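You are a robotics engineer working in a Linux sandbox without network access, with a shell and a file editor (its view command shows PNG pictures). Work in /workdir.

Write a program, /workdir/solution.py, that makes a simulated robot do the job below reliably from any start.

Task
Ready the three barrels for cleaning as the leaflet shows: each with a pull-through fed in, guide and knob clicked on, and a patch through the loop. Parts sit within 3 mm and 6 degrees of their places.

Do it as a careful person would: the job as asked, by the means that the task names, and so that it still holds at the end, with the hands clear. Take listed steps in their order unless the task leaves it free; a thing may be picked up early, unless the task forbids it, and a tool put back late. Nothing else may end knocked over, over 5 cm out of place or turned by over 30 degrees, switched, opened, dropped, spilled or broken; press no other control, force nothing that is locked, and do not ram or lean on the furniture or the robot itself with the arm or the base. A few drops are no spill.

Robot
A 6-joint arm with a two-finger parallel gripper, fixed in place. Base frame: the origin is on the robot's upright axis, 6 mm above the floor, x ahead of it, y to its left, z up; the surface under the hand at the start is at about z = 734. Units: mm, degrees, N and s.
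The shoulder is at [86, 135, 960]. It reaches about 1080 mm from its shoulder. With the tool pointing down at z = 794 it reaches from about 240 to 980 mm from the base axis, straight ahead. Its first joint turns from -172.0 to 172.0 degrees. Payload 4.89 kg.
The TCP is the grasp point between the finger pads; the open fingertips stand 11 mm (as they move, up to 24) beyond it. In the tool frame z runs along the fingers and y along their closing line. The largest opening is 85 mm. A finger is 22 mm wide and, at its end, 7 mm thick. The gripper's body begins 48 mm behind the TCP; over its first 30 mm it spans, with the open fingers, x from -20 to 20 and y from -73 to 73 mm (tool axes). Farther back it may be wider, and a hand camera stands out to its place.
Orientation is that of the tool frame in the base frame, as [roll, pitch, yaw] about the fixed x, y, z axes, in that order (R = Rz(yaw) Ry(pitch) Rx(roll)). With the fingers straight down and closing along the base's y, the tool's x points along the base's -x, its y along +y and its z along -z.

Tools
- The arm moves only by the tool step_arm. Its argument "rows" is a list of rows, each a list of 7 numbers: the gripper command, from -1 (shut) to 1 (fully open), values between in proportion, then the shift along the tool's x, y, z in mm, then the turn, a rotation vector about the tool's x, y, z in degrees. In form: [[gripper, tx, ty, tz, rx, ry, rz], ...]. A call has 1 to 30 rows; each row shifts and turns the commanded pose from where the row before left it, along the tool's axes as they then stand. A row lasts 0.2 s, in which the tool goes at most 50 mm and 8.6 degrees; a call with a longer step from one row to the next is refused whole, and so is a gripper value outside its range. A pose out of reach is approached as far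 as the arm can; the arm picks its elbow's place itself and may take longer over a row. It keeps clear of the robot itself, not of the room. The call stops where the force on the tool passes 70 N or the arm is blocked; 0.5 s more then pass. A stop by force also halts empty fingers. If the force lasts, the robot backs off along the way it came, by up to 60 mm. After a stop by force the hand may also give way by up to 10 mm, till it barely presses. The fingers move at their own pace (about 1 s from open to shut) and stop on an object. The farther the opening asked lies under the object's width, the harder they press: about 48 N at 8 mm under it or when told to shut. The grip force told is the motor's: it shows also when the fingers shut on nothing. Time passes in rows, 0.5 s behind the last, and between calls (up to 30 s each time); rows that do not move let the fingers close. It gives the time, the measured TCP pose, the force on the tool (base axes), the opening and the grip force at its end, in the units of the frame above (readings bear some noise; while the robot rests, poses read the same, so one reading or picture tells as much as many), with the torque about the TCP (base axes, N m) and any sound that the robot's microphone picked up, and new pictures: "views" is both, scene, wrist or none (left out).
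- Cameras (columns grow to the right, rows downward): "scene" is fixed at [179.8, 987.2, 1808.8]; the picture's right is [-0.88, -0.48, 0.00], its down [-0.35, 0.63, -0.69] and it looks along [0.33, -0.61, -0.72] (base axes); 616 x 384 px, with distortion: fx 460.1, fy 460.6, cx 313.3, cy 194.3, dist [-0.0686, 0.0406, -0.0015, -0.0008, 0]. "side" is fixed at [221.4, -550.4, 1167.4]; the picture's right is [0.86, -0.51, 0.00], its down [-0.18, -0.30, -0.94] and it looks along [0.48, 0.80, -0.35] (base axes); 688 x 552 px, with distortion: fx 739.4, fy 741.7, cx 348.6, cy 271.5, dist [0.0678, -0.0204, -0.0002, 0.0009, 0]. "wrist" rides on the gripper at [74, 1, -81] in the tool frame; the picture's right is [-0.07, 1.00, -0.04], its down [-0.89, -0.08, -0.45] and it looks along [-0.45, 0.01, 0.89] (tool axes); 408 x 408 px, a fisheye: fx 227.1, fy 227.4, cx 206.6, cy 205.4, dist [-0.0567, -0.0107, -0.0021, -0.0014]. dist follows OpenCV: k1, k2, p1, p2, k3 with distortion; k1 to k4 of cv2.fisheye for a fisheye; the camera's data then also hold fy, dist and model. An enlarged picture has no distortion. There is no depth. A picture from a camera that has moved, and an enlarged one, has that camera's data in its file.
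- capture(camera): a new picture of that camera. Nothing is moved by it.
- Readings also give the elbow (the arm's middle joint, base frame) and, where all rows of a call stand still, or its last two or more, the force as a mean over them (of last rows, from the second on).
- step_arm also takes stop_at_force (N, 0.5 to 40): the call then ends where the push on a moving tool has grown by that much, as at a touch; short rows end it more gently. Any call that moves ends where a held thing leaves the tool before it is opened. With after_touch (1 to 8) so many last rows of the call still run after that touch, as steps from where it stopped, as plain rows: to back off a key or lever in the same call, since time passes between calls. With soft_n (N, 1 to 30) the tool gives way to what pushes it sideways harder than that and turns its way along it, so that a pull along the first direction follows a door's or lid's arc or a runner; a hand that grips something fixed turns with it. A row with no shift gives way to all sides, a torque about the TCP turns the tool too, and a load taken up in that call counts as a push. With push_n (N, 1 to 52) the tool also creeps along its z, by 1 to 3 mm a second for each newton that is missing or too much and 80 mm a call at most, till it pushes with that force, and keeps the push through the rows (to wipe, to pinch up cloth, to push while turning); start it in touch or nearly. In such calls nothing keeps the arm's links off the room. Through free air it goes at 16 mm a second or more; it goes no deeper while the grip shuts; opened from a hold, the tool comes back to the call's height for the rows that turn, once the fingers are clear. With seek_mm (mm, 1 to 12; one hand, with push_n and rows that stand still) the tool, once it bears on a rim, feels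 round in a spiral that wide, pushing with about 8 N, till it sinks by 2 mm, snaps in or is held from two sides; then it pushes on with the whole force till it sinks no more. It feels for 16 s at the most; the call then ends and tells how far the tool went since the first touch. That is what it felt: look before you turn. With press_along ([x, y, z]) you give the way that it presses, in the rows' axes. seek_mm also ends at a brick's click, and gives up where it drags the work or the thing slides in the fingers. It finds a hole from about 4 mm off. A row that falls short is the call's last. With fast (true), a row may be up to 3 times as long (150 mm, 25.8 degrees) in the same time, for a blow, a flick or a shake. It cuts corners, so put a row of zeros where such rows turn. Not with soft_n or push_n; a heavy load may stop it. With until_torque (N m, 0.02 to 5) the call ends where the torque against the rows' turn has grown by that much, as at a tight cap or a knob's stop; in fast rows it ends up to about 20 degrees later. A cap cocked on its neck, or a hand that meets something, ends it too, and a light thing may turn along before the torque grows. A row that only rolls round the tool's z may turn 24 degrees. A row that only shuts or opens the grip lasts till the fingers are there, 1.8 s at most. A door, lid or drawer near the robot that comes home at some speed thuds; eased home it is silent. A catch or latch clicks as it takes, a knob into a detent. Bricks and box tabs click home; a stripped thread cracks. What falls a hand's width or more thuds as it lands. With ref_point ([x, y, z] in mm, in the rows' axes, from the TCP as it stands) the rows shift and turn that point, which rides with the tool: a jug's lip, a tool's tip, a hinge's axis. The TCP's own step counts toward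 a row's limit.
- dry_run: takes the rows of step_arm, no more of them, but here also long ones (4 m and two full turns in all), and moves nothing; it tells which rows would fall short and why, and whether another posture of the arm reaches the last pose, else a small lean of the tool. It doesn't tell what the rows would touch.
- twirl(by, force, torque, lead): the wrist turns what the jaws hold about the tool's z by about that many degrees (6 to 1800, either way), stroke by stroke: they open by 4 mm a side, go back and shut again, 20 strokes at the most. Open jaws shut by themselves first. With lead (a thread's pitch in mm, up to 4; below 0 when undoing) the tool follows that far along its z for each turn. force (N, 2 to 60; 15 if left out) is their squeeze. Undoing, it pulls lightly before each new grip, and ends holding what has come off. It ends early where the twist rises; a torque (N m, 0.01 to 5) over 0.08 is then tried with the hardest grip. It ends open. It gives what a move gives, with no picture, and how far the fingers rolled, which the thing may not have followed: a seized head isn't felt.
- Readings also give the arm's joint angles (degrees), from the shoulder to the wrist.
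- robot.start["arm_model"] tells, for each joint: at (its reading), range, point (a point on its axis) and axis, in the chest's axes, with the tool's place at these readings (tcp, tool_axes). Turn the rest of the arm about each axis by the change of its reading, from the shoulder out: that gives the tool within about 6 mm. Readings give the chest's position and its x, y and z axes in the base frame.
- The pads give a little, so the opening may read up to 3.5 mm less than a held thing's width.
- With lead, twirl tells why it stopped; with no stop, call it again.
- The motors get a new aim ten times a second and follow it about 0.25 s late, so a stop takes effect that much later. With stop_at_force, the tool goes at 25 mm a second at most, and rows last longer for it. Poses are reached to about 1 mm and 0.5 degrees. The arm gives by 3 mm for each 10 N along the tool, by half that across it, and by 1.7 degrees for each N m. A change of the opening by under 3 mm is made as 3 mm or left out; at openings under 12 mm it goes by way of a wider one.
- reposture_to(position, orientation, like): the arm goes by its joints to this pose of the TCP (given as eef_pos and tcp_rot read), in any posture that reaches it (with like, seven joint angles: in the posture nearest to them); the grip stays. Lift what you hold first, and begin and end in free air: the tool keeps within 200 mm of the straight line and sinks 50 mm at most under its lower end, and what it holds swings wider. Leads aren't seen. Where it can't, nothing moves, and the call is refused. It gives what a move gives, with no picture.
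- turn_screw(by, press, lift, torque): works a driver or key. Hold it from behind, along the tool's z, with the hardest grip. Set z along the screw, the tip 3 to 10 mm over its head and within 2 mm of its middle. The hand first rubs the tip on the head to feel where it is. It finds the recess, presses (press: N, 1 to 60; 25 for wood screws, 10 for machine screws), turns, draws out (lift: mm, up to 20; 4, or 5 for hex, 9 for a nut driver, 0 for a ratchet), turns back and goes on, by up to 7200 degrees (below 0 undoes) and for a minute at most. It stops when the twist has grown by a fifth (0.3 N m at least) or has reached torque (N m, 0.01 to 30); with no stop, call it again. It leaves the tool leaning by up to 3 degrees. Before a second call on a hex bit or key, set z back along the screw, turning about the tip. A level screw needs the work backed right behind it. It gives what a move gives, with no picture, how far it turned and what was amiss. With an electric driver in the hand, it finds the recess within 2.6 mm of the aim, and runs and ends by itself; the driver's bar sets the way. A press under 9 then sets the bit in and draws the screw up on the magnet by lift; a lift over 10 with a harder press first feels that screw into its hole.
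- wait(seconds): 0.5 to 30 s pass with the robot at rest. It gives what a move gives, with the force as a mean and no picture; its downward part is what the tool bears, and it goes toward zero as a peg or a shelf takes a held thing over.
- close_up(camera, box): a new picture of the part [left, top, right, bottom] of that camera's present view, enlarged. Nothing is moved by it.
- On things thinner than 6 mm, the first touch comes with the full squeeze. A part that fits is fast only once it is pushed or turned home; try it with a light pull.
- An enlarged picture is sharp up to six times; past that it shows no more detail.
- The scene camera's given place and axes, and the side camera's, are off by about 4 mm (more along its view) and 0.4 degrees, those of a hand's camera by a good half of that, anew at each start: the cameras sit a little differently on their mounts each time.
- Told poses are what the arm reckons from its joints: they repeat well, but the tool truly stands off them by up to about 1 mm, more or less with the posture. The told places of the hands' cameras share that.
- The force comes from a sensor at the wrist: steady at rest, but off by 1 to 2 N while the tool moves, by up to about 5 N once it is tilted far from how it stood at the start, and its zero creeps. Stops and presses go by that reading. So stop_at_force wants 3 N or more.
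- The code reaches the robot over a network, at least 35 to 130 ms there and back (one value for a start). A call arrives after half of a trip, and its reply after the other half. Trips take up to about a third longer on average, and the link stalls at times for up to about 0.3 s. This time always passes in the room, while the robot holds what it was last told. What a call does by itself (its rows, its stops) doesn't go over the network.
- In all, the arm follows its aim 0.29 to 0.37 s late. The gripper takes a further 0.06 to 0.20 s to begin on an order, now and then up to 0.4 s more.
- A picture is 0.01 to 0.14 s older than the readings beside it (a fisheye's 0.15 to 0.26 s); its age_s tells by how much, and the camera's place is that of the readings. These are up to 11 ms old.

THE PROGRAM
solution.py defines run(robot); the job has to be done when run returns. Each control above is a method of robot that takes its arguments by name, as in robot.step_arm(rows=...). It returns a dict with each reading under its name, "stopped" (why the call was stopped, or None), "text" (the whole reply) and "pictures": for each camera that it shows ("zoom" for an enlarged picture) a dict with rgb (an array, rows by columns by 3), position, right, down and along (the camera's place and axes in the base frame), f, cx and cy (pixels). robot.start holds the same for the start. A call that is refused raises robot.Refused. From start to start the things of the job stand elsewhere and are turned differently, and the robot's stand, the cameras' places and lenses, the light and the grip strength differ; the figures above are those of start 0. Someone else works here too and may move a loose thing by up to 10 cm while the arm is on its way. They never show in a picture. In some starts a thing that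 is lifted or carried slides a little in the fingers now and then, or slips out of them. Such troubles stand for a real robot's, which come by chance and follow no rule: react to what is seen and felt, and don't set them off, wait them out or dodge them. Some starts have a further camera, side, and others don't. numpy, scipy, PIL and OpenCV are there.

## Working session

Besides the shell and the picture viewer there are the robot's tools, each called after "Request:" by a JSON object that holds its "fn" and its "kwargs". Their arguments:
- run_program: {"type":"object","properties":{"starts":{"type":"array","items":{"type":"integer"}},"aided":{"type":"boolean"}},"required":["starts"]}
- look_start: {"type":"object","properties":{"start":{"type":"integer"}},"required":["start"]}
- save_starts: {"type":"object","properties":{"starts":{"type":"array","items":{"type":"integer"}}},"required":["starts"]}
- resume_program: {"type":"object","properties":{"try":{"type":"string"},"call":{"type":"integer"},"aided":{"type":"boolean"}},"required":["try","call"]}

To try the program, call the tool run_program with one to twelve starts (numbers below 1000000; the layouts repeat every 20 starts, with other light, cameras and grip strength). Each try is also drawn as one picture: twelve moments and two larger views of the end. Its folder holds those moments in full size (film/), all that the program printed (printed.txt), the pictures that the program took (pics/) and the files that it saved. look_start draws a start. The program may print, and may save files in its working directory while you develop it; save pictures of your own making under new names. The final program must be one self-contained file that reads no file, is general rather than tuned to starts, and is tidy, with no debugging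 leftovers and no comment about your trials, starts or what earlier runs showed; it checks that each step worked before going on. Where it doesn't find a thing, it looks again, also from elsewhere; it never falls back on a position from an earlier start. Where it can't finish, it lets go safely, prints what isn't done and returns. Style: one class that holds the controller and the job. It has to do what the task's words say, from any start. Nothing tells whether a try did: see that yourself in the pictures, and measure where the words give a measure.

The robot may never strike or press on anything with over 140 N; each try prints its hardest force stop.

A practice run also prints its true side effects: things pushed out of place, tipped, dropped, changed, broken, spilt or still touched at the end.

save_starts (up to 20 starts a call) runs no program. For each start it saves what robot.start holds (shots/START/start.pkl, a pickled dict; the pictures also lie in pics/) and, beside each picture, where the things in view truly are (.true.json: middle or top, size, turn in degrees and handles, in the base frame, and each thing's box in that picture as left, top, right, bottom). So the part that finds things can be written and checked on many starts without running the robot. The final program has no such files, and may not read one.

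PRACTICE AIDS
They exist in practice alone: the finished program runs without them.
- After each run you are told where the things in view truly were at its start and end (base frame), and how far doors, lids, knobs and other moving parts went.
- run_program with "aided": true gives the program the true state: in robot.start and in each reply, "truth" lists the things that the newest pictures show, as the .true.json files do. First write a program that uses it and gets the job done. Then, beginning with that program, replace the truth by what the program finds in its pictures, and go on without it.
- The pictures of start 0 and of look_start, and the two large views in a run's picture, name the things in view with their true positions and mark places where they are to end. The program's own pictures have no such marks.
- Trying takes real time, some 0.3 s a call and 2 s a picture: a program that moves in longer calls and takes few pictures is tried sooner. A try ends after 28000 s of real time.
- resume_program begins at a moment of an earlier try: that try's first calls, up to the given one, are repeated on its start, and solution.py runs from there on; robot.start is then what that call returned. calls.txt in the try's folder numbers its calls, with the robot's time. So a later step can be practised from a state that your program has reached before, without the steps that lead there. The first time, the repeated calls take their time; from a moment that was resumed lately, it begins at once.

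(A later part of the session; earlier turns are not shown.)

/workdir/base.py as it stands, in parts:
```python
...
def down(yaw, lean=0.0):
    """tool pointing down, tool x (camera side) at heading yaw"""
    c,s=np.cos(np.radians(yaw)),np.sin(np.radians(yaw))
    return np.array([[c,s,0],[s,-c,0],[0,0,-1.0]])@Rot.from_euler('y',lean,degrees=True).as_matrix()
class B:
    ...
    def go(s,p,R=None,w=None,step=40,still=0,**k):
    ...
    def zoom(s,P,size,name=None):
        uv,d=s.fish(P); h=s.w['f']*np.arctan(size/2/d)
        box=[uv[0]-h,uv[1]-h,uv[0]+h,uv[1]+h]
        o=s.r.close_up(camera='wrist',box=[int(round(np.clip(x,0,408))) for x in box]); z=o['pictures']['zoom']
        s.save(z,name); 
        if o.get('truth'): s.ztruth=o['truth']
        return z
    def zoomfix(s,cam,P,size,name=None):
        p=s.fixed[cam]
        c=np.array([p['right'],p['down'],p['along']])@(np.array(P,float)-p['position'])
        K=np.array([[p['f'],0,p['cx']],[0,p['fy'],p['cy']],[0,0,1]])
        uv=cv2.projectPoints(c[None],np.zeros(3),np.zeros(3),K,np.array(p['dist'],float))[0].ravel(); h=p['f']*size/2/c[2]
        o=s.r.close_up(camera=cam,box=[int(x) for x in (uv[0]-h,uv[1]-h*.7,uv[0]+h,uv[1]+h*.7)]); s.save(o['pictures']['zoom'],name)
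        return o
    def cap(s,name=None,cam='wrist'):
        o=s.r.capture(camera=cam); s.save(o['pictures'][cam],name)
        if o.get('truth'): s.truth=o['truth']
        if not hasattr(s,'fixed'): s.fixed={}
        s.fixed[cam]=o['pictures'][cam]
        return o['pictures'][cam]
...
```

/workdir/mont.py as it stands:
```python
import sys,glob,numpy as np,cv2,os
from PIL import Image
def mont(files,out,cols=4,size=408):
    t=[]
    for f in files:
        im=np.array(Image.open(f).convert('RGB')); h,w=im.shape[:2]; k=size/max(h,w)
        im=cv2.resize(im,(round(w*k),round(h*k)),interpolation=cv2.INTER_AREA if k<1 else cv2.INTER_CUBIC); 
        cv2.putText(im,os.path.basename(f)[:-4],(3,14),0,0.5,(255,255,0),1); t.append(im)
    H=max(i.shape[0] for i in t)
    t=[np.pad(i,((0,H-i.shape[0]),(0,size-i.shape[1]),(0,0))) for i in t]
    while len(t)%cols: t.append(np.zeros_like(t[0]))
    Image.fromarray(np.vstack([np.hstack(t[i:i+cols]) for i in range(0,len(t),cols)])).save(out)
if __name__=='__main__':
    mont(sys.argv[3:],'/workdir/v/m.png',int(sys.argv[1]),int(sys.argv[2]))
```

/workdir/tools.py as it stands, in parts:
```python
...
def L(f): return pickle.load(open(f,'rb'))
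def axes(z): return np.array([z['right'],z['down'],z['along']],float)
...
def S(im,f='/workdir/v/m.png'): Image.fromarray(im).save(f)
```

Request:
{"fn": "resume_program", "kwargs": {"try": "006_start0", "call": 109, "aided": true}}

```text
start 0: the program ran to its end; ended at 172 s after 42 calls; force stops 0; side effects: none; picture: runs/009_start0/film.png
truly, at the start (base frame, mm): cleaning stand middle [753.0, 162.0, 758.0], turned -103.0 degrees; pistol barrel middle [667.0, 471.0, 757.0], turned -86.0 degrees; pull-through middle [557.0, 161.0, 757.0], turned 1.0 degrees; rolled patch middle [569.0, -37.0, 768.0], turned -85.0 degrees; pistol barrel middle [710.0, 472.0, 757.0], turned -92.0 degrees; pull-through middle [585.0, 161.0, 757.0], turned -179.0 degrees; rolled patch middle [588.0, -95.0, 768.0], turned 24.0 degrees; pistol barrel middle [772.0, 492.0, 757.0], turned -84.0 degrees; pull-through middle [616.0, 162.0, 757.0], turned 1.0 degrees; rolled patch middle [611.0, -145.0, 768.0], turned 24.0 degrees; bore guide middle [657.0, -105.0, 753.0], turned -81.0 degrees; pull knob middle [578.0, 479.0, 754.0], turned 144.0 degrees; bore guide middle [707.0, -97.0, 753.0], turned -81.0 degrees; pull knob middle [570.0, 423.0, 754.0], turned 170.0 degrees; bore guide middle [757.0, -89.0, 753.0], turned -81.0 degrees; pull knob middle [561.0, 366.0, 754.0], turned 170.0 degrees
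truly, at the end (base frame, mm): cleaning stand middle [753.0, 162.0, 758.0], turned -103.0 degrees; pistol barrel middle [667.0, 471.0, 757.0], turned -87.0 degrees; pull-through middle [557.0, 161.0, 757.0], turned 1.0 degrees; rolled patch middle [569.0, -37.0, 768.0], turned -85.0 degrees; pistol barrel middle [757.0, 178.0, 774.0], turned -103.0 degrees; pull-through middle [751.0, 153.0, 777.0], turned 167.0 degrees; rolled patch middle [721.0, 20.0, 779.0], turned 11.0 degrees; pistol barrel middle [772.0, 492.0, 757.0], turned -84.0 degrees; pull-through middle [616.0, 162.0, 757.0], turned 1.0 degrees; rolled patch middle [611.0, -145.0, 768.0], turned 24.0 degrees; bore guide middle [656.0, -106.0, 753.0], turned -152.0 degrees; pull knob middle [579.0, 479.0, 754.0], turned 167.0 degrees; bore guide middle [735.0, 80.0, 779.0], turned -39.0 degrees; pull knob middle [785.0, 303.0, 777.0], turned 3.0 degrees; bore guide middle [757.0, -89.0, 753.0], turned -134.0 degrees; pull knob middle [563.0, 366.0, 754.0], turned 166.0 degrees
[-144.53    0.56   60.6 ] F [-1.48 -1.07  2.89] [17.5, -0.2, 45.0, 770.0, 788.0] [-142.6, 0.8, 42.0, 765.0, 787.0]
[-143.61    0.56   60.6 ] F [-2.11 -0.18  2.29] [18.4, 0.0, 45.0, 770.0, 788.0] [-140.5, 0.2, 42.0, 765.0, 787.0]
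[-142.43    0.32   60.5 ] F [-2.15 -0.13  2.65] [19.4, 0.3, 45.0, 770.0, 788.0] [-139.5, 0.5, 42.0, 765.0, 787.0]
[-141.53    0.42   60.5 ] F [-2.49 -0.56  2.85] [19.4, 0.3, 45.0, 770.0, 788.0] [-138.5, 0.7, 42.0, 765.0, 787.0]
[-140.14    0.63   60.4 ] F [-2.38 -0.4   2.97] [19.4, 0.3, 45.0, 770.0, 788.0] [-137.5, 0.9, 42.0, 765.0, 787.0]
[-140.14    0.63   60.4 ] F [-2.26 -0.45  2.93] [18.4, 0.0, 45.0, 771.0, 788.0] [-137.5, 0.9, 42.0, 765.0, 787.0]
[-138.63    0.76   60.7 ] F [-2.   -0.91  2.91] [18.4, 0.0, 45.0, 771.0, 788.0] [-136.3, 0.1, 42.0, 765.0, 788.0]
go [783.22 296.65 794.  ] e [ 0.28 -0.75  1.1 ] F [-0.87, 2.82, 4.0] w 21.6 ['heard: snap']
[-137.33    0.44   61.1 ] F [-2.56 -1.47  4.  ] [19.2, 1.2, 44.0, 771.0, 784.0] [-134.4, 0.6, 43.0, 765.0, 788.0]
[-147.09    1.01   63.  ] F [-0.01 -0.41 -0.1 ] [9.0, 1.0, 45.0, 773.0, 785.0] [-144.6, 0.3, 44.0, 767.0, 790.0]
[-147.28    0.46  142.5 ] F [-0.27 -0.16 -0.2 ] [9.2, 0.0, 43.0, 771.0, 784.0] [-144.6, 0.3, 43.0, 766.0, 788.0]
7.6 3.5
go [721.2   20.32 802.  ] e [ 1.7  -0.72 11.2 ] F [-0.4, 0.2, 0.2] w 7.2 ['stopped in row 17: the force on the tool changed by as much ']
[145.35   1.26 159.8 ] F [-0.3  -0.48 -0.1 ] [9.2, 0.0, 43.0, 771.0, 784.0] [145.6, -0.1, 45.0, 753.0, 805.0]
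```

```bash
cd /workdir; python3 - <<'EOF'
import json
for s in range(20):
    T=json.load(open(f'shots/{s}/pics/000_scene.true.json'))['things']; z=T[0]['foot_top_z'][0]
    print(s,z,*[n[-5:]+str([(int(t['foot_top_z'][0]-z),int(t['foot_top_z'][1]-z)) for t in T if t['name']==n]).replace(' ','') for n in ('pull-through','bore guide','pull knob','rolled patch')])
EOF
cat runs/009*/calls.txt | tail -42 | tr '\n' ';'
cat > e.py <<'EOF'
def H(y): return down(y)[:,0]
Z=np.array([0,0,1.])
def run(robot):
    b=B(robot); b.cap(cam='side'); b.g=34/42.5-1
    o=np.array([753,162,734.]); sy=-102.65
    A=np.array([H(sy),H(sy+90),Z])
    def W(x,y,z): return o+x*H(sy)+y*H(sy+90)+[0,0,z]
    def tr(*ns): b.cap(cam='scene'); print(A@(b.p-o),'F',A@b.o.get('mean force',b.o['force']),*[[(A@(t['centre']-o)).round(1).tolist()+t['foot_top_z'] for t in b.T(n)][1] for n in ns])
    def at(P,roll,**k):
        R=down(sy)@Rot.from_euler('x',roll,degrees=True).as_matrix(); b.go(P-R[:,2]*19,R,**k)
    K=W(-147,0,43.3)
    for i,r in enumerate((10,10,10,10,10)):
        at(K+Z*40,-r/2); at(K,-r/2,step=10); at(K,-r/2,w=0,still=4); b.zoomfix('side',W(140,0,45),60,'a%d'%i)
        at(K,-r/2+r*(i+1),still=2); tr('pull-through'); b.zoomfix('side',W(140,0,45),60,'b%d'%i)
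        b.go(b.cp,w=34,still=4); b.go(b.cp+Z*40); tr('pull-through'); b.zoomfix('side',W(140,0,45),60,'c%d'%i)
EOF
cat base.py e.py > solution.py
```

```text
0 734.0 rough[(17,29),(17,29),(17,29)] guide[(9,29),(9,29),(9,29)]  knob[(9,31),(8,31),(8,31)] patch[(8,60),(8,60),(8,60)]
1 739.0 rough[(16,28),(16,28),(16,28)] guide[(7,27),(7,27),(7,27)]  knob[(5,30),(5,30),(5,30)] patch[(8,57),(8,57),(8,57)]
2 731.0 rough[(18,31),(18,31),(18,31)] guide[(7,30),(7,30),(7,30)]  knob[(9,33),(8,33),(8,33)] patch[(8,64),(8,64),(8,64)]
3 743.0 rough[(16,28),(16,28),(16,28)] guide[(8,28),(8,27),(8,27)]  knob[(7,30),(7,30),(7,30)] patch[(8,56),(8,56),(8,56)]
4 739.0 rough[(16,28),(16,28),(16,28)] guide[(8,27),(8,27),(8,27)]  knob[(7,30),(7,30),(7,30)] patch[(8,56),(8,56),(8,56)]
5 749.0 rough[(18,31),(18,31),(18,31)] guide[(9,31),(9,31),(9,31)]  knob[(8,33),(8,33),(8,32)] patch[(8,63),(8,63),(8,63)]
6 732.0 rough[(18,31),(18,31),(18,31)] guide[(8,30),(8,30),(8,30)]  knob[(7,31),(7,31),(7,31)] patch[(8,63),(8,63),(8,63)]
7 743.0 rough[(17,29),(17,29),(17,29)] guide[(8,29),(8,29),(8,29)]  knob[(8,31),(8,31),(8,31)] patch[(8,59),(8,59),(8,59)]
8 746.0 rough[(16,28),(16,28),(16,28)] guide[(7,27),(7,27),(7,28)]  knob[(5,30),(6,30),(5,30)] patch[(7,57),(7,57),(7,57)]
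9 746.0 rough[(16,28),(16,28),(16,28)] guide[(7,27),(7,27),(7,27)]  knob[(8,30),(8,30),(8,30)] patch[(8,57),(8,57),(8,57)]
10 744.0 rough[(16,27),(16,27),(16,27)] guide[(8,27),(8,27),(8,27)]  knob[(7,29),(7,29),(7,29)] patch[(7,55),(7,55),(7,55)]
11 737.0 rough[(16,28),(16,28),(16,28)] guide[(9,28),(9,28),(8,29)]  knob[(6,29),(6,30),(6,30)] patch[(8,56),(8,56),(8,56)]
12 747.0 rough[(17,28),(17,28),(17,28)] guide[(9,28),(9,28),(9,28)]  knob[(6,30),(6,30),(6,30)] patch[(8,57),(8,57),(8,57)]
13 730.0 rough[(18,31),(18,31),(18,31)] guide[(9,31),(9,31),(9,31)]  knob[(6,32),(6,32),(6,32)] patch[(9,62),(9,62),(9,62)]
14 740.0 rough[(19,32),(19,32),(19,32)] guide[(9,31),(9,31),(9,31)]  knob[(8,33),(8,33),(8,33)] patch[(9,65),(9,65),(9,65)]
15 733.0 rough[(16,27),(16,27),(16,27)] guide[(8,28),(8,28),(8,28)]  knob[(7,29),(7,29),(7,29)] patch[(8,56),(8,56),(8,56)]
16 738.0 rough[(18,31),(18,31),(18,31)] guide[(8,30),(10,31),(8,30)]  knob[(8,33),(8,33),(8,32)] patch[(9,62),(9,62),(9,62)]
17 732.0 rough[(18,31),(18,31),(18,31)] guide[(8,30),(8,30),(8,30)]  knob[(6,32),(7,31),(6,32)] patch[(8,63),(8,63),(8,63)]
18 742.0 rough[(16,27),(16,27),(16,27)] guide[(7,27),(7,27),(7,27)]  knob[(8,29),(8,29),(8,29)] patch[(7,56),(7,56),(7,56)]
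19 746.0 rough[(17,29),(17,29),(17,29)] guide[(8,29),(8,29),(8,29)]  knob[(7,29),(7,29),(7,29)] patch[(7,59),(7,59),(7,59)]
110 132.4 s capture;111 132.5 s capture;112 133.7 s step_arm;113 133.8 s capture;114 135.0 s step_arm;115 135.1 s capture;116 136.3 s step_arm;117 136.3 s capture;118 137.6 s step_arm;119 137.6 s capture;120 138.9 s step_arm;121 138.9 s capture;122 140.2 s step_arm;123 140.2 s capture;124 141.5 s step_arm;125 141.5 s capture;126 142.8 s step_arm;127 142.8 s capture;128 142.9 s close_up;129 143.0 s close_up;130 144.3 s step_arm;131 145.9 s step_arm;132 145.9 s capture;133 148.0 s step_arm;134 149.9 s step_arm;135 149.9 s capture;136 149.9 s close_up;137 150.2 s close_up;138 153.6 s step_arm;139 156.2 s step_arm;140 157.9 s step_arm;141 159.9 s step_arm;142 161.6 s step_arm;143 161.6 s close_up;144 163.8 s step_arm;145 163.8 s close_up;146 167.8 s step_arm;147 167.9 s close_up;148 169.8 s step_arm;149 171.7 s step_arm;150 171.7 s capture;151 171.7 s close_up;
```

Request:
{"fn": "resume_program", "kwargs": {"try": "009_start0", "call": 137, "aided": true}}

```text
start 0: the program ran to its end; ended at 203 s after 57 calls; force stops 0; side effects: the hand isn't clear of pt knob1; picture: runs/010_start0/film.png
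truly, at the start (base frame, mm): cleaning stand middle [753.0, 162.0, 758.0], turned -103.0 degrees; pistol barrel middle [667.0, 471.0, 757.0], turned -86.0 degrees; pull-through middle [557.0, 161.0, 757.0], turned 1.0 degrees; rolled patch middle [569.0, -37.0, 768.0], turned -85.0 degrees; pistol barrel middle [710.0, 472.0, 757.0], turned -92.0 degrees; pull-through middle [585.0, 161.0, 757.0], turned -179.0 degrees; rolled patch middle [588.0, -95.0, 768.0], turned 24.0 degrees; pistol barrel middle [772.0, 492.0, 757.0], turned -84.0 degrees; pull-through middle [616.0, 162.0, 757.0], turned 1.0 degrees; rolled patch middle [611.0, -145.0, 768.0], turned 24.0 degrees; bore guide middle [657.0, -105.0, 753.0], turned -81.0 degrees; pull knob middle [578.0, 479.0, 754.0], turned 144.0 degrees; bore guide middle [707.0, -97.0, 753.0], turned -81.0 degrees; pull knob middle [570.0, 423.0, 754.0], turned 170.0 degrees; bore guide middle [757.0, -89.0, 753.0], turned -81.0 degrees; pull knob middle [561.0, 366.0, 754.0], turned 170.0 degrees
truly, at the end (base frame, mm): cleaning stand middle [753.0, 162.0, 758.0], turned -103.0 degrees; pistol barrel middle [667.0, 471.0, 757.0], turned -87.0 degrees; pull-through middle [557.0, 161.0, 757.0], turned 1.0 degrees; rolled patch middle [569.0, -37.0, 768.0], turned -85.0 degrees; pistol barrel middle [757.0, 178.0, 774.0], turned -103.0 degrees; pull-through middle [752.0, 153.0, 777.0], turned 167.0 degrees; rolled patch middle [588.0, -95.0, 768.0], turned 24.0 degrees; pistol barrel middle [772.0, 492.0, 757.0], turned -84.0 degrees; pull-through middle [616.0, 162.0, 757.0], turned 1.0 degrees; rolled patch middle [611.0, -145.0, 768.0], turned 24.0 degrees; bore guide middle [656.0, -106.0, 753.0], turned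 -152.0 degrees; pull knob middle [579.0, 479.0, 754.0], turned 167.0 degrees; bore guide middle [735.0, 80.0, 779.0], turned -39.0 degrees; pull knob middle [786.0, 303.0, 777.0], turned 167.0 degrees; bore guide middle [757.0, -89.0, 753.0], turned -134.0 degrees; pull knob middle [563.0, 366.0, 754.0], turned 166.0 degrees
[-147.24   -1.99   63.  ] F [-0.22 -0.09  0.34] [9.4, -1.0, 44.0, 770.0, 786.0]
[-147.21   -1.68  102.2 ] F [-0.32 -0.38 -0.1 ] [9.2, 0.0, 43.0, 771.0, 784.0]
[-147.67   -4.65   62.  ] F [-0.46 -0.34  0.5 ] [9.2, 0.0, 43.0, 768.0, 787.0]
[-147.6    -4.94  102.2 ] F [-0.68 -0.15  0.6 ] [9.2, 0.0, 43.0, 771.0, 784.0]
[-147.32   -7.55   60.6 ] F [-0.44 -0.14  0.97] [9.2, 0.0, 43.0, 767.0, 788.0]
[-147.18   -7.72  100.3 ] F [-0.66 -0.25  0.1 ] [9.2, 0.0, 43.0, 766.0, 788.0]
[-147.07  -10.05   58.6 ] F [-0.21 -0.18  1.3 ] [10.2, 0.2, 43.0, 766.0, 789.0]
[-146.99   -9.93   98.6 ] F [-0.44 -0.3   0.2 ] [10.2, 0.2, 43.0, 766.0, 788.0]
[-147.87  -12.89   56.2 ] F [-0.09 -0.29  1.22] [9.2, 0.0, 43.0, 772.0, 783.0]
[-146.84  -13.79   96.1 ] F [-0.42 -0.4   0.2 ] [9.0, 1.0, 43.0, 766.0, 789.0]
```

```bash
cd /workdir/runs/010*; python3 ../../mont.py 5 300 a?.png b?.png c?.png
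```

```text
(no output)
```

View /workdir/v/m.png

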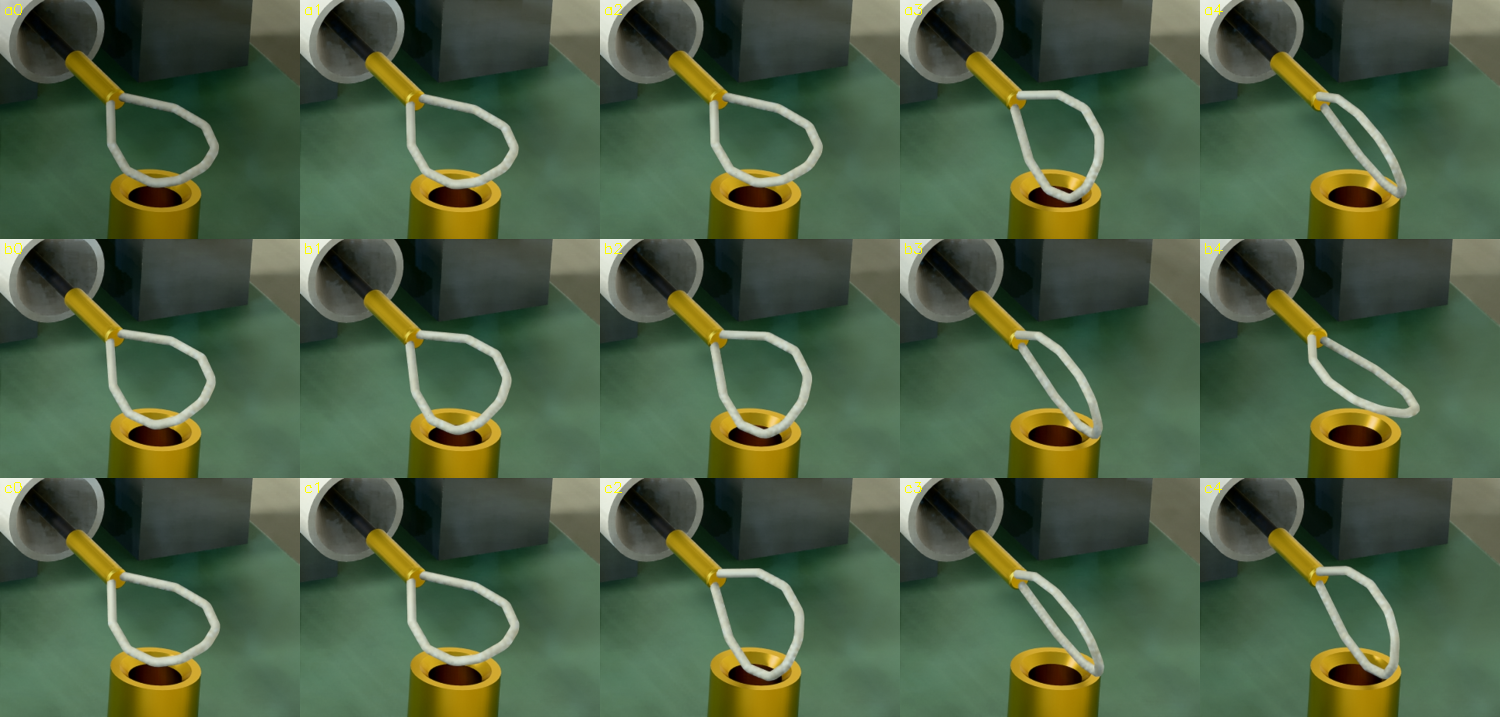

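```bash
cd /workdir; cat > e.py <<'EOF'
def H(y): return down(y)[:,0]
Z=np.array([0,0,1.])
def run(robot):
    b=B(robot); b.cap(cam='side'); b.g=34/42.5-1
    o=np.array([753,162,734.]); sy=-102.65
    A=np.array([H(sy),H(sy+90),Z])
    def W(x,y,z): return o+x*H(sy)+y*H(sy+90)+[0,0,z]
    def roll(n):
        r=b.zoomfix('side',W(140,0,45),60,n); t=min([t for t in r['truth'] if t['name']=='pull-through'],key=lambda t:-t['centre'][0])
        e=t['foot_top_z'][1]-t['foot_top_z'][0]; a=np.degrees(np.arcsin(np.clip((e-2)/20,0,1)))*(1 if abs(t['yaw'])>90 else -1)
        print(n,t['foot_top_z'],t['yaw'],round(a),end=' | '); return a if e>5 else 0
    def at(P,roll,**k):
        R=down(sy)@Rot.from_euler('x',roll,degrees=True).as_matrix(); b.go(P-R[:,2]*19,R,**k)
    K=W(-147,0,43.3); r=33
    for i,(tg,dy) in enumerate(((0,0),(0,0),(8,0),(-8,0),(0,0.6),(0,-0.6),(0,1.2),(0,-1.2))):
        at(K+Z*40,r); at(K,r,step=10); at(K,r,w=0,still=4); r2=roll('a%d'%i)
        at(K+dy*A[1],tg+r-r2,still=2); roll('b%d'%i)
        b.go(b.cp,w=34,still=4); b.go(b.cp+Z*40); r=roll('c%d'%i); print()
EOF
cat base.py e.py > solution.py
```

```text
(no output)
```

Request:
{"fn": "resume_program", "kwargs": {"try": "009_start0", "call": 137, "aided": true}}

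```text
start 0: the program ran to its end; ended at 238 s after 74 calls; force stops 0; side effects: none; picture: runs/011_start0/film.png
truly, at the start (base frame, mm): cleaning stand middle [753.0, 162.0, 758.0], turned -103.0 degrees; pistol barrel middle [667.0, 471.0, 757.0], turned -86.0 degrees; pull-through middle [557.0, 161.0, 757.0], turned 1.0 degrees; rolled patch middle [569.0, -37.0, 768.0], turned -85.0 degrees; pistol barrel middle [710.0, 472.0, 757.0], turned -92.0 degrees; pull-through middle [585.0, 161.0, 757.0], turned -179.0 degrees; rolled patch middle [588.0, -95.0, 768.0], turned 24.0 degrees; pistol barrel middle [772.0, 492.0, 757.0], turned -84.0 degrees; pull-through middle [616.0, 162.0, 757.0], turned 1.0 degrees; rolled patch middle [611.0, -145.0, 768.0], turned 24.0 degrees; bore guide middle [657.0, -105.0, 753.0], turned -81.0 degrees; pull knob middle [578.0, 479.0, 754.0], turned 144.0 degrees; bore guide middle [707.0, -97.0, 753.0], turned -81.0 degrees; pull knob middle [570.0, 423.0, 754.0], turned 170.0 degrees; bore guide middle [757.0, -89.0, 753.0], turned -81.0 degrees; pull knob middle [561.0, 366.0, 754.0], turned 170.0 degrees
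truly, at the end (base frame, mm): cleaning stand middle [753.0, 162.0, 758.0], turned -103.0 degrees; pistol barrel middle [667.0, 471.0, 757.0], turned -87.0 degrees; pull-through middle [557.0, 161.0, 757.0], turned 1.0 degrees; rolled patch middle [569.0, -37.0, 768.0], turned -85.0 degrees; pistol barrel middle [756.0, 178.0, 774.0], turned -102.0 degrees; pull-through middle [750.0, 151.0, 777.0], turned -12.0 degrees; rolled patch middle [588.0, -95.0, 768.0], turned 24.0 degrees; pistol barrel middle [772.0, 492.0, 757.0], turned -84.0 degrees; pull-through middle [616.0, 162.0, 757.0], turned 1.0 degrees; rolled patch middle [611.0, -145.0, 768.0], turned 24.0 degrees; bore guide middle [656.0, -106.0, 753.0], turned -152.0 degrees; pull knob middle [579.0, 479.0, 754.0], turned 167.0 degrees; bore guide middle [735.0, 80.0, 779.0], turned -39.0 degrees; pull knob middle [784.0, 302.0, 777.0], turned -12.0 degrees; bore guide middle [757.0, -89.0, 753.0], turned -134.0 degrees; pull knob middle [563.0, 366.0, 754.0], turned 166.0 degrees
a0 [771.0, 784.0] 166.0 33 | b0 [772.0, 783.0] -11.0 -27 | c0 [771.0, 784.0] -12.0 -33 | 
a1 [771.0, 784.0] -12.0 -33 | b1 [772.0, 783.0] 166.0 27 | c1 [771.0, 784.0] 167.0 33 | 
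a2 [771.0, 784.0] 166.0 33 | b2 [774.0, 782.0] -5.0 -17 | c2 [771.0, 784.0] -12.0 -33 | 
a3 [771.0, 784.0] -12.0 -33 | b3 [774.0, 781.0] 161.0 14 | c3 [771.0, 784.0] -12.0 -33 | 
a4 [771.0, 784.0] -12.0 -33 | b4 [772.0, 783.0] 166.0 27 | c4 [771.0, 784.0] 167.0 33 | 
a5 [771.0, 784.0] 167.0 33 | b5 [772.0, 783.0] -10.0 -27 | c5 [771.0, 784.0] -12.0 -33 | 
a6 [771.0, 784.0] -12.0 -33 | b6 [772.0, 782.0] 166.0 24 | c6 [771.0, 784.0] 166.0 33 | 
a7 [771.0, 784.0] 167.0 33 | b7 [772.0, 783.0] -11.0 -27 | c7 [771.0, 784.0] -12.0 -33 |
```

```bash
cd /workdir/runs/011*; python3 ../../mont.py 8 200 a?.png b?.png c?.png
```

```text
(no output)
```

View /workdir/v/m.png

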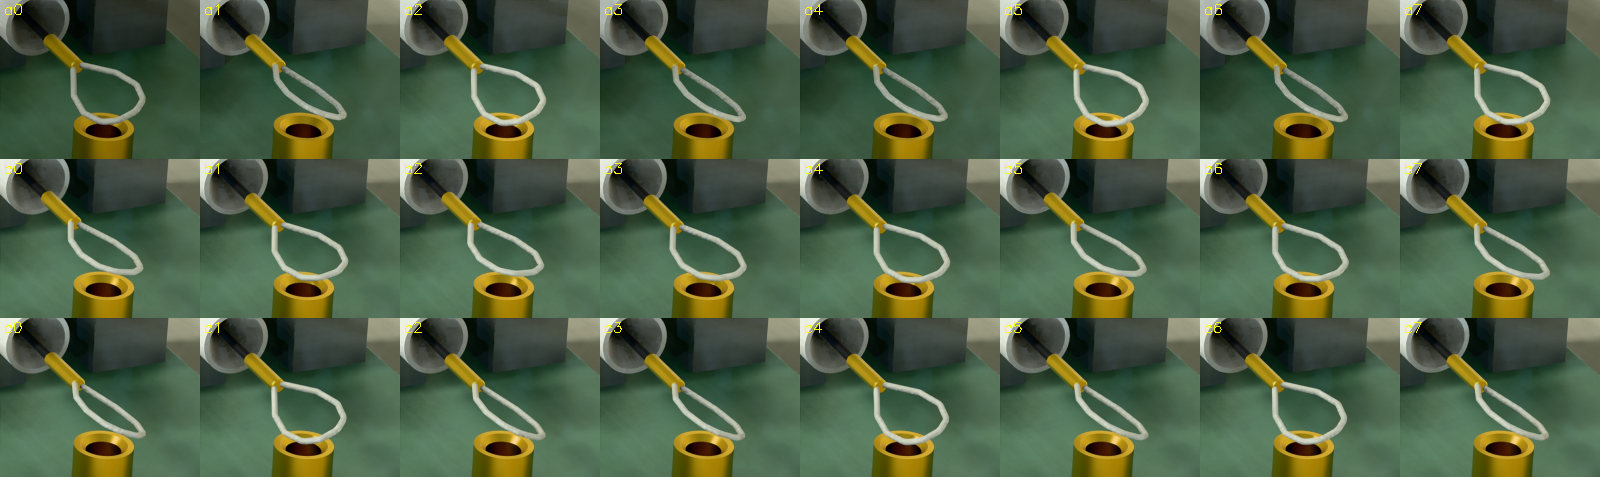

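```bash
cd /workdir; sed -i 's|np.clip((e-2)/20,0,1)|np.clip((e-6.5)/21,0,1)|; s/r=33$/r=18/; s/(8,0),(-8,0)/(4,0),(-4,0)/' e.py; cat base.py e.py > solution.py
```

```text
(no output)
```

Request:
{"fn": "resume_program", "kwargs": {"try": "009_start0", "call": 137, "aided": true}}

```text
start 0: the program ran to its end; ended at 229 s after 74 calls; force stops 0; side effects: none; picture: runs/012_start0/film.png
truly, at the start (base frame, mm): cleaning stand middle [753.0, 162.0, 758.0], turned -103.0 degrees; pistol barrel middle [667.0, 471.0, 757.0], turned -86.0 degrees; pull-through middle [557.0, 161.0, 757.0], turned 1.0 degrees; rolled patch middle [569.0, -37.0, 768.0], turned -85.0 degrees; pistol barrel middle [710.0, 472.0, 757.0], turned -92.0 degrees; pull-through middle [585.0, 161.0, 757.0], turned -179.0 degrees; rolled patch middle [588.0, -95.0, 768.0], turned 24.0 degrees; pistol barrel middle [772.0, 492.0, 757.0], turned -84.0 degrees; pull-through middle [616.0, 162.0, 757.0], turned 1.0 degrees; rolled patch middle [611.0, -145.0, 768.0], turned 24.0 degrees; bore guide middle [657.0, -105.0, 753.0], turned -81.0 degrees; pull knob middle [578.0, 479.0, 754.0], turned 144.0 degrees; bore guide middle [707.0, -97.0, 753.0], turned -81.0 degrees; pull knob middle [570.0, 423.0, 754.0], turned 170.0 degrees; bore guide middle [757.0, -89.0, 753.0], turned -81.0 degrees; pull knob middle [561.0, 366.0, 754.0], turned 170.0 degrees
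truly, at the end (base frame, mm): cleaning stand middle [753.0, 162.0, 758.0], turned -103.0 degrees; pistol barrel middle [667.0, 471.0, 757.0], turned -87.0 degrees; pull-through middle [557.0, 161.0, 757.0], turned 1.0 degrees; rolled patch middle [569.0, -37.0, 768.0], turned -85.0 degrees; pistol barrel middle [756.0, 178.0, 774.0], turned -102.0 degrees; pull-through middle [751.0, 153.0, 777.0], turned -12.0 degrees; rolled patch middle [588.0, -95.0, 768.0], turned 24.0 degrees; pistol barrel middle [772.0, 492.0, 757.0], turned -84.0 degrees; pull-through middle [616.0, 162.0, 757.0], turned 1.0 degrees; rolled patch middle [611.0, -145.0, 768.0], turned 24.0 degrees; bore guide middle [656.0, -106.0, 753.0], turned -152.0 degrees; pull knob middle [579.0, 479.0, 754.0], turned 167.0 degrees; bore guide middle [735.0, 80.0, 779.0], turned -39.0 degrees; pull knob middle [784.0, 303.0, 777.0], turned -12.0 degrees; bore guide middle [757.0, -89.0, 753.0], turned -134.0 degrees; pull knob middle [563.0, 366.0, 754.0], turned 166.0 degrees
a0 [771.0, 784.0] 167.0 18 | b0 [774.0, 782.0] 163.0 4 | c0 [771.0, 784.0] 167.0 18 | 
a1 [771.0, 784.0] 167.0 18 | b1 [774.0, 782.0] 162.0 4 | c1 [771.0, 784.0] 167.0 18 | 
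a2 [771.0, 784.0] 167.0 18 | b2 [773.0, 783.0] 164.0 10 | c2 [771.0, 784.0] 167.0 18 | 
a3 [771.0, 784.0] 167.0 18 | b3 [774.0, 781.0] 118.0 1 | c3 [773.0, 782.0] 165.0 7 | 
a4 [773.0, 782.0] 165.0 7 | b4 [774.0, 780.0] 19.0 0 | c4 [772.0, 783.0] -12.0 -12 | 
a5 [772.0, 782.0] -11.0 -10 | b5 [774.0, 782.0] -1.0 -4 | c5 [771.0, 784.0] -12.0 -18 | 
a6 [771.0, 784.0] -12.0 -18 | b6 [774.0, 781.0] -10.0 -1 | c6 [771.0, 784.0] 167.0 18 | 
a7 [771.0, 784.0] 167.0 18 | b7 [774.0, 781.0] 163.0 1 | c7 [771.0, 784.0] -12.0 -18 |
```

```bash
cd /workdir/runs/012*; python3 ../../mont.py 8 200 b?.png c?.png
```

```text
(no output)
```

View /workdir/v/m.png

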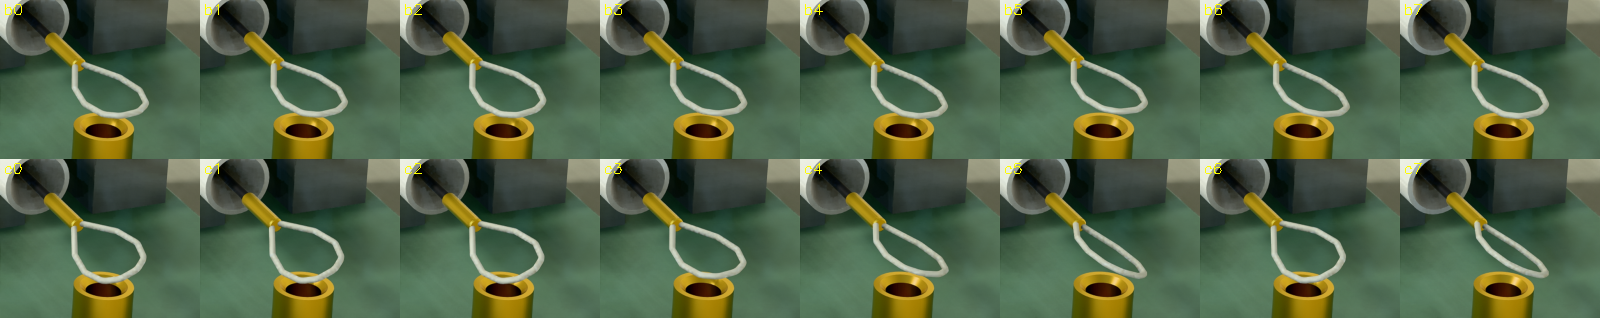

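View /workdir/runs/009_start0/film.png

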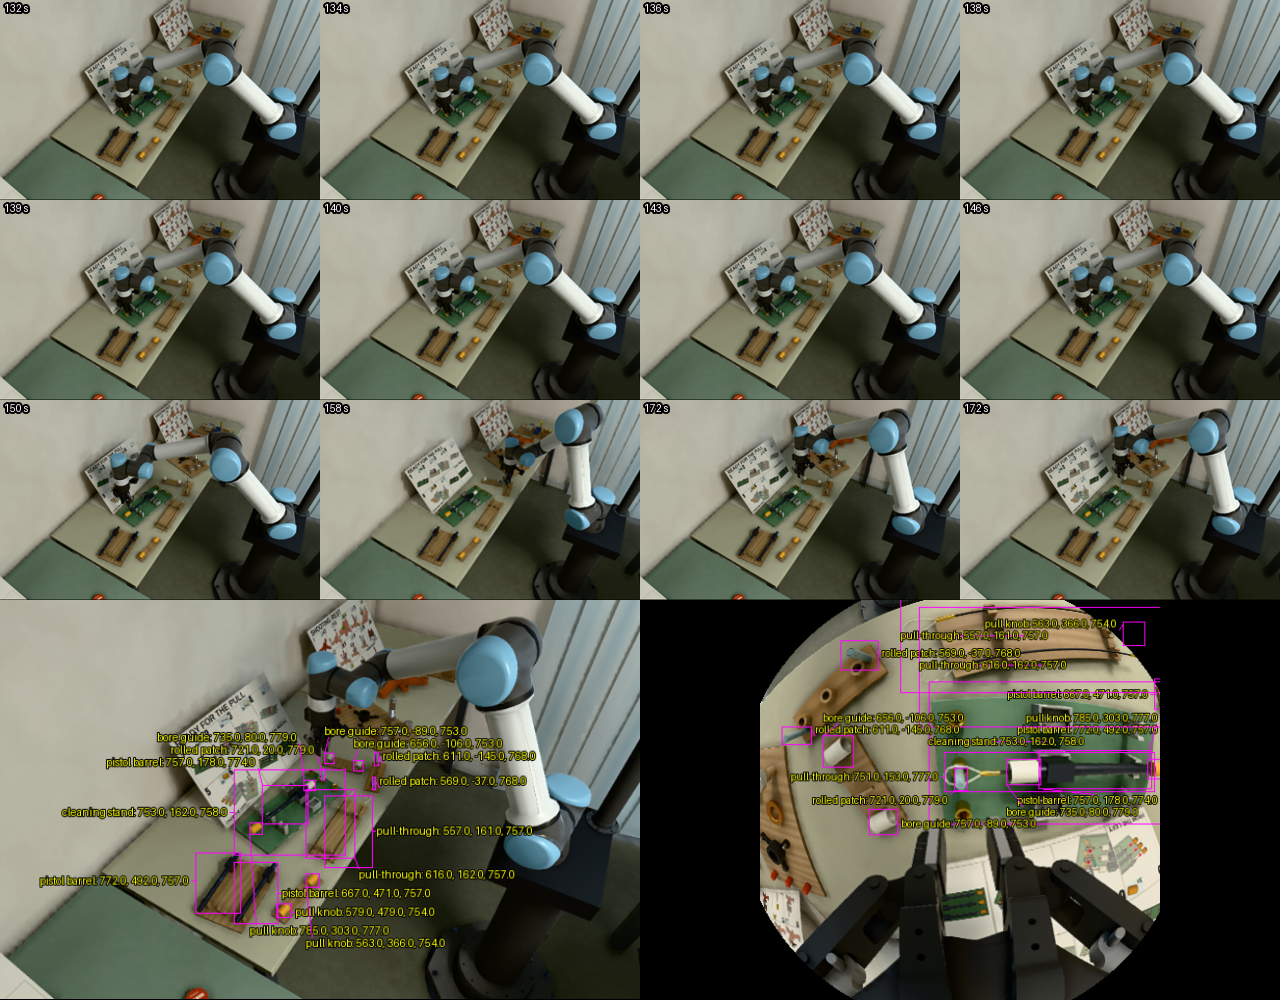

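```bash
cd /workdir; cat > t.py <<'EOF'
from tools import *
import json
tiles=[]
for s in range(20):
    st=L(f'shots/{s}/start.pkl'); p=st['pictures']['scene']
    T=json.load(open(f'shots/{s}/pics/000_scene.true.json'))['things'][0]
    o=np.array(T['centre'])+[90,0,-20]
    U,V=np.meshgrid(np.arange(-280,300,1.45),np.arange(380,-30,-1.45))
    P=(o+U[...,None]*np.array([0,-1,0])+V[...,None]*np.array([.6,0,.8])).reshape(-1,3)
    K=np.array([[p['f'],0,p['cx']],[0,p['fy'],p['cy']],[0,0,1]])
    uv=cv2.projectPoints((P-p['position'])@axes(p).T,np.zeros(3),np.zeros(3),K,np.array(p['dist'],float))[0].reshape(*U.shape,2).astype(np.float32)
    tiles.append(cv2.remap(p['rgb'],uv[...,0],uv[...,1],cv2.INTER_CUBIC))
S(np.vstack([np.hstack(tiles[i*5:i*5+5]) for i in range(4)]))
EOF
python3 t.py
```

```text
(no output)
```

View /workdir/v/m.png

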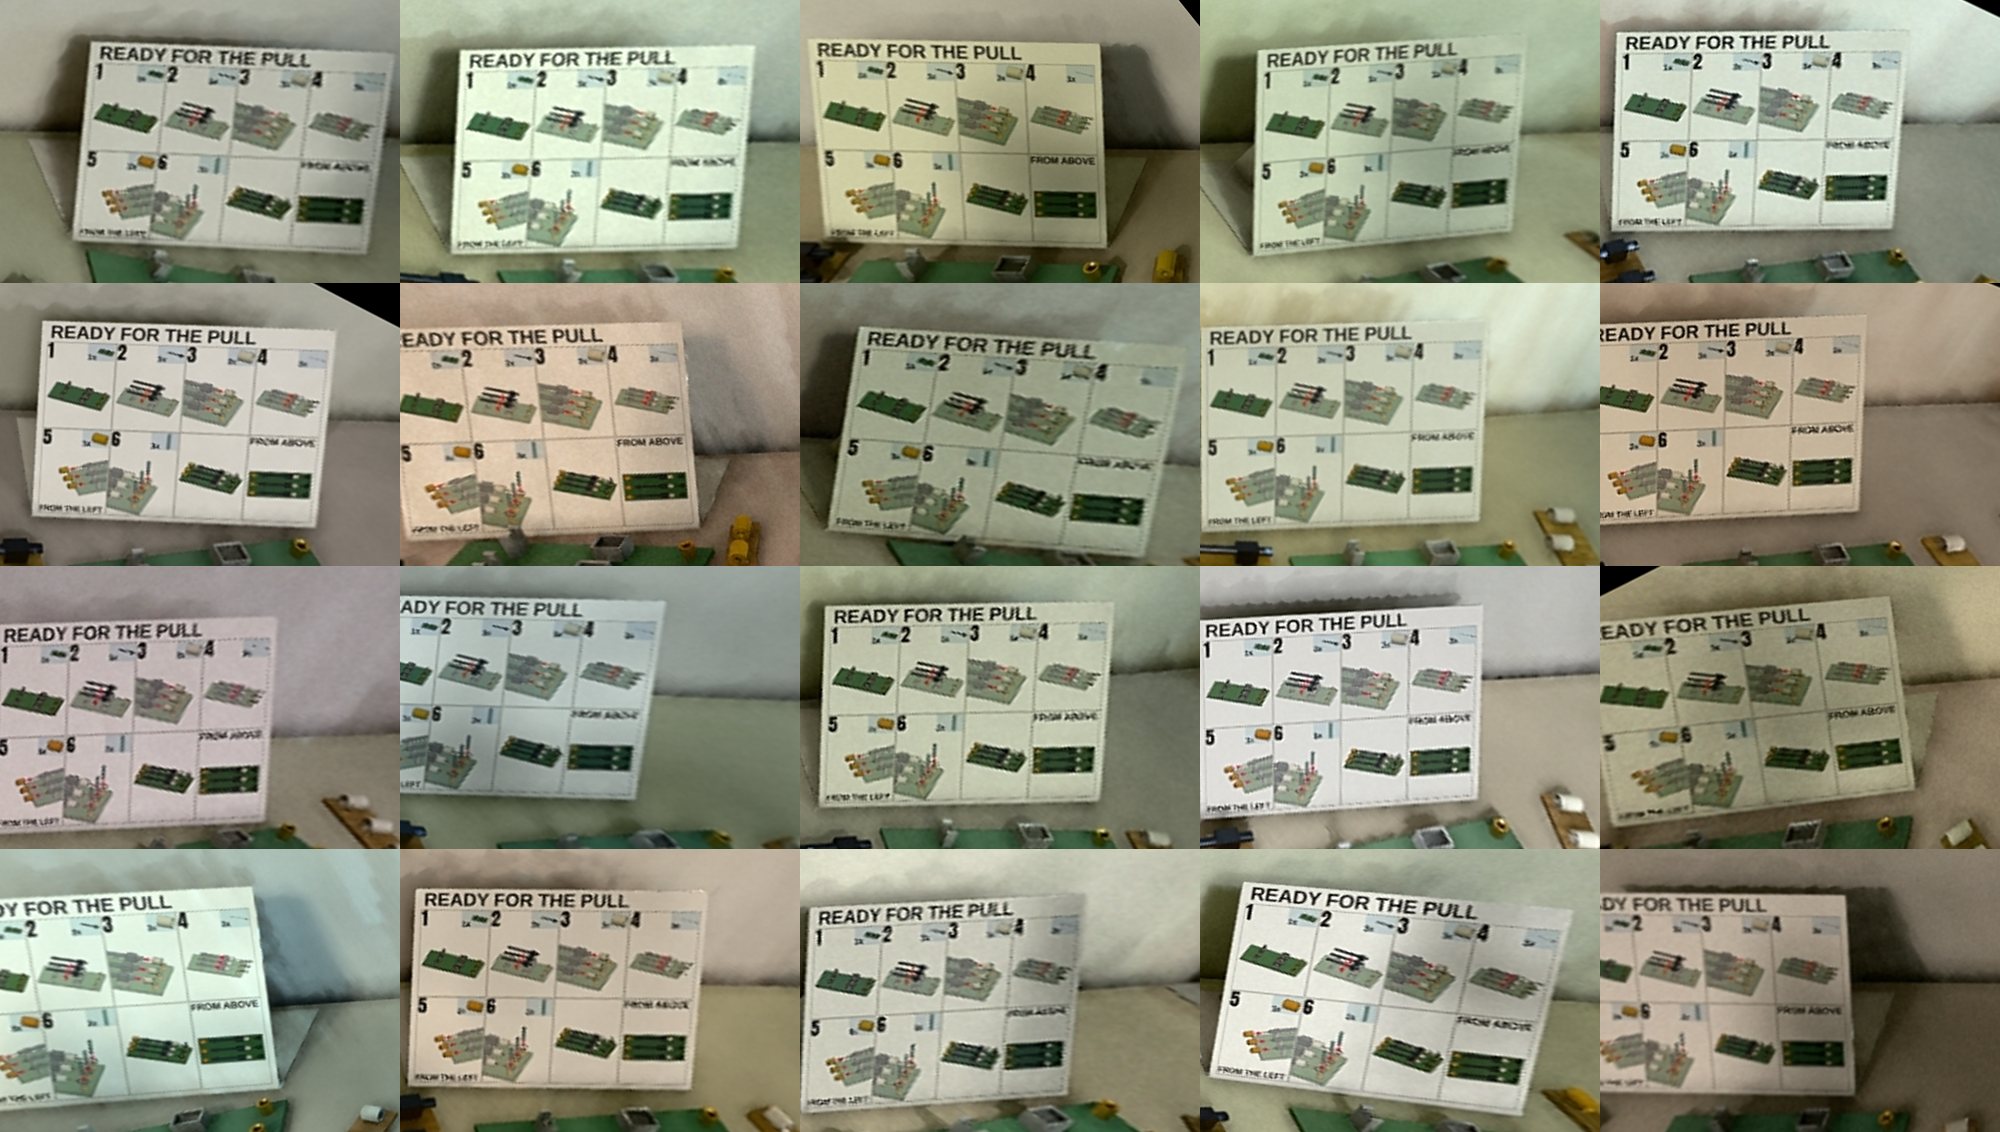

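Request:
{"fn": "save_starts", "kwargs": {"starts": [20,40,28,48,100008]}}

```text
shots/20: start.pkl, pics/000_scene.true.json, pics/000_wrist.true.json, pics/000_side.true.json
shots/40: start.pkl, pics/000_scene.true.json, pics/000_wrist.true.json, pics/000_side.true.json
shots/28: start.pkl, pics/000_scene.true.json, pics/000_wrist.true.json, pics/000_side.true.json
shots/48: start.pkl, pics/000_scene.true.json, pics/000_wrist.true.json, pics/000_side.true.json
shots/100008: start.pkl, pics/000_scene.true.json, pics/000_wrist.true.json, pics/000_side.true.json
```

```bash
cd /workdir; cat > t.py <<'EOF'
from tools import *
import json
for s in (0,20,40,8,28,100008):
    st=L(f'shots/{s}/start.pkl')
    T=json.load(open(f'shots/{s}/pics/000_scene.true.json'))['things']
    print(s,st['eef_pos'],list(st['pictures']),T[0]['size'],' '.join('(%d,%d,%d|%d)'%(*t['centre'],t['yaw']) for t in T[:4]+T[9:12]))
for s in range(20):
    T=json.load(open(f'shots/{s}/pics/000_scene.true.json'))['things']; t=T[0]; k=t['size'][0]/338
    o=[]
    for q in T:
        if q['name']=='rolled patch':
            d=np.array(q['centre'])-t['centre']; o.append((round(d@H(t['yaw'])/k),round(-51-d@H(t['yaw']+90)/k)))
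    print(s,o,end='; ')
EOF
python3 t.py
cat > e.py <<'EOF'
def run(robot):
    b=B(robot)
    b.go([790,0,880],down(180,0),still=2); b.cap('l0')
    for i,P in enumerate(([900,-40,790],[905,40,790],[910,130,790],[910,220,790])):
        b.go([800,P[1],870],down(180,0),still=2); b.zoom(P,130,'l%d'%(i+1))
EOF
cat base.py e.py > solution.py
```

```text
0 [559.2, 39.5, 1025.9] ['scene', 'wrist', 'side'] [338.0, 145.0, 48.0] (753,162,758|-103) (667,471,757|-86) (557,161,757|1) (569,-37,768|-85) (611,-145,768|24) (657,-105,753|-81) (578,479,754|144)
20 [322.2, 288.4, 984.5] ['scene', 'wrist', 'side'] [338.0, 145.0, 48.0] (753,162,758|-103) (667,471,757|-86) (557,161,757|1) (569,-37,768|-85) (611,-144,768|24) (657,-105,753|-81) (578,480,754|124)
40 [430.6, -318.8, 1082.9] ['scene', 'wrist', 'side'] [338.0, 145.0, 48.0] (753,162,758|-103) (667,471,757|-86) (557,161,757|1) (569,-37,768|-85) (611,-144,768|24) (657,-105,753|-81) (578,480,754|124)
8 [614.3, 4.5, 993.9] ['scene', 'wrist', 'side'] [327.0, 140.0, 46.0] (837,244,769|-86) (794,541,767|-93) (645,253,768|-174) (792,-31,778|31) (746,-88,778|83) (859,4,763|-96) (641,576,764|-167)
28 [448.3, -5.6, 1008.9] ['scene', 'wrist', 'side'] [327.0, 140.0, 46.0] (837,245,769|-86) (794,541,767|-93) (645,253,768|-174) (792,-31,778|31) (746,-87,778|83) (859,4,763|-96) (641,576,764|-167)
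100008 [518.3, 331.5, 1064.8] ['scene', 'wrist', 'side'] [327.0, 140.0, 46.0] (837,245,769|-86) (794,541,767|-93) (645,253,768|-174) (792,-31,778|31) (746,-87,778|83) (859,4,763|-96) (641,576,764|-167)
0 [(235, 84), (288, 52), (331, 18)]; 1 [(236, 128), (275, 131), (317, 128)]; 2 [(228, 68), (251, 67), (307, 50)]; 3 [(282, 106), (308, 110), (366, 125)]; 4 [(246, 150), (289, 203), (311, 174)]; 5 [(155, 137), (208, 161), (250, 152)]; 6 [(238, 78), (304, 60), (349, 47)]; 7 [(274, 138), (292, 154), (332, 150)]; 8 [(280, 15), (304, 72), (336, 67)]; 9 [(178, 85), (202, 98), (236, 119)]; 10 [(280, 154), (323, 141), (358, 147)]; 11 [(227, 137), (283, 92), (316, 75)]; 12 [(282, 82), (319, 68), (364, 71)]; 13 [(272, 79), (329, 103), (359, 148)]; 14 [(235, 114), (283, 128), (332, 105)]; 15 [(200, 178), (283, 165), (289, 131)]; 16 [(236, 122), (274, 129), (356, 107)]; 17 [(223, 154), (264, 150), (313, 170)]; 18 [(254, 148), (309, 120), (335, 140)]; 19 [(239, 76), (291, 111), (311, 96)]; 
```

Request:
{"fn": "run_program", "kwargs": {"starts": [0], "aided": true}}

```text
start 0: the program ran to its end; ended at 9 s after 10 calls; force stops 0; side effects: none; picture: runs/014_start0/film.png
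truly, at the start (base frame, mm): cleaning stand middle [753.0, 162.0, 758.0], turned -103.0 degrees; pistol barrel middle [667.0, 471.0, 757.0], turned -86.0 degrees; pull-through middle [557.0, 161.0, 757.0], turned 1.0 degrees; rolled patch middle [569.0, -37.0, 768.0], turned -85.0 degrees; pistol barrel middle [710.0, 472.0, 757.0], turned -92.0 degrees; pull-through middle [585.0, 161.0, 757.0], turned -179.0 degrees; rolled patch middle [588.0, -95.0, 768.0], turned 24.0 degrees; pistol barrel middle [772.0, 492.0, 757.0], turned -84.0 degrees; pull-through middle [616.0, 162.0, 757.0], turned 1.0 degrees; rolled patch middle [611.0, -145.0, 768.0], turned 24.0 degrees; bore guide middle [657.0, -105.0, 753.0], turned -81.0 degrees; pull knob middle [578.0, 479.0, 754.0], turned 144.0 degrees; bore guide middle [707.0, -97.0, 753.0], turned -81.0 degrees; pull knob middle [570.0, 423.0, 754.0], turned 170.0 degrees; bore guide middle [757.0, -89.0, 753.0], turned -81.0 degrees; pull knob middle [561.0, 366.0, 754.0], turned 170.0 degrees
truly, at the end (base frame, mm): cleaning stand middle [753.0, 162.0, 758.0], turned -103.0 degrees; pistol barrel middle [667.0, 471.0, 757.0], turned -86.0 degrees; pull-through middle [557.0, 161.0, 757.0], turned 1.0 degrees; rolled patch middle [569.0, -37.0, 768.0], turned -85.0 degrees; pistol barrel middle [710.0, 472.0, 757.0], turned -92.0 degrees; pull-through middle [585.0, 161.0, 757.0], turned -179.0 degrees; rolled patch middle [588.0, -95.0, 768.0], turned 24.0 degrees; pistol barrel middle [772.0, 492.0, 757.0], turned -84.0 degrees; pull-through middle [616.0, 162.0, 757.0], turned 1.0 degrees; rolled patch middle [611.0, -145.0, 768.0], turned 24.0 degrees; bore guide middle [657.0, -105.0, 753.0], turned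 -81.0 degrees; pull knob middle [578.0, 479.0, 754.0], turned 144.0 degrees; bore guide middle [707.0, -97.0, 753.0], turned -81.0 degrees; pull knob middle [570.0, 423.0, 754.0], turned 170.0 degrees; bore guide middle [757.0, -89.0, 753.0], turned -81.0 degrees; pull knob middle [561.0, 366.0, 754.0], turned 170.0 degrees
```

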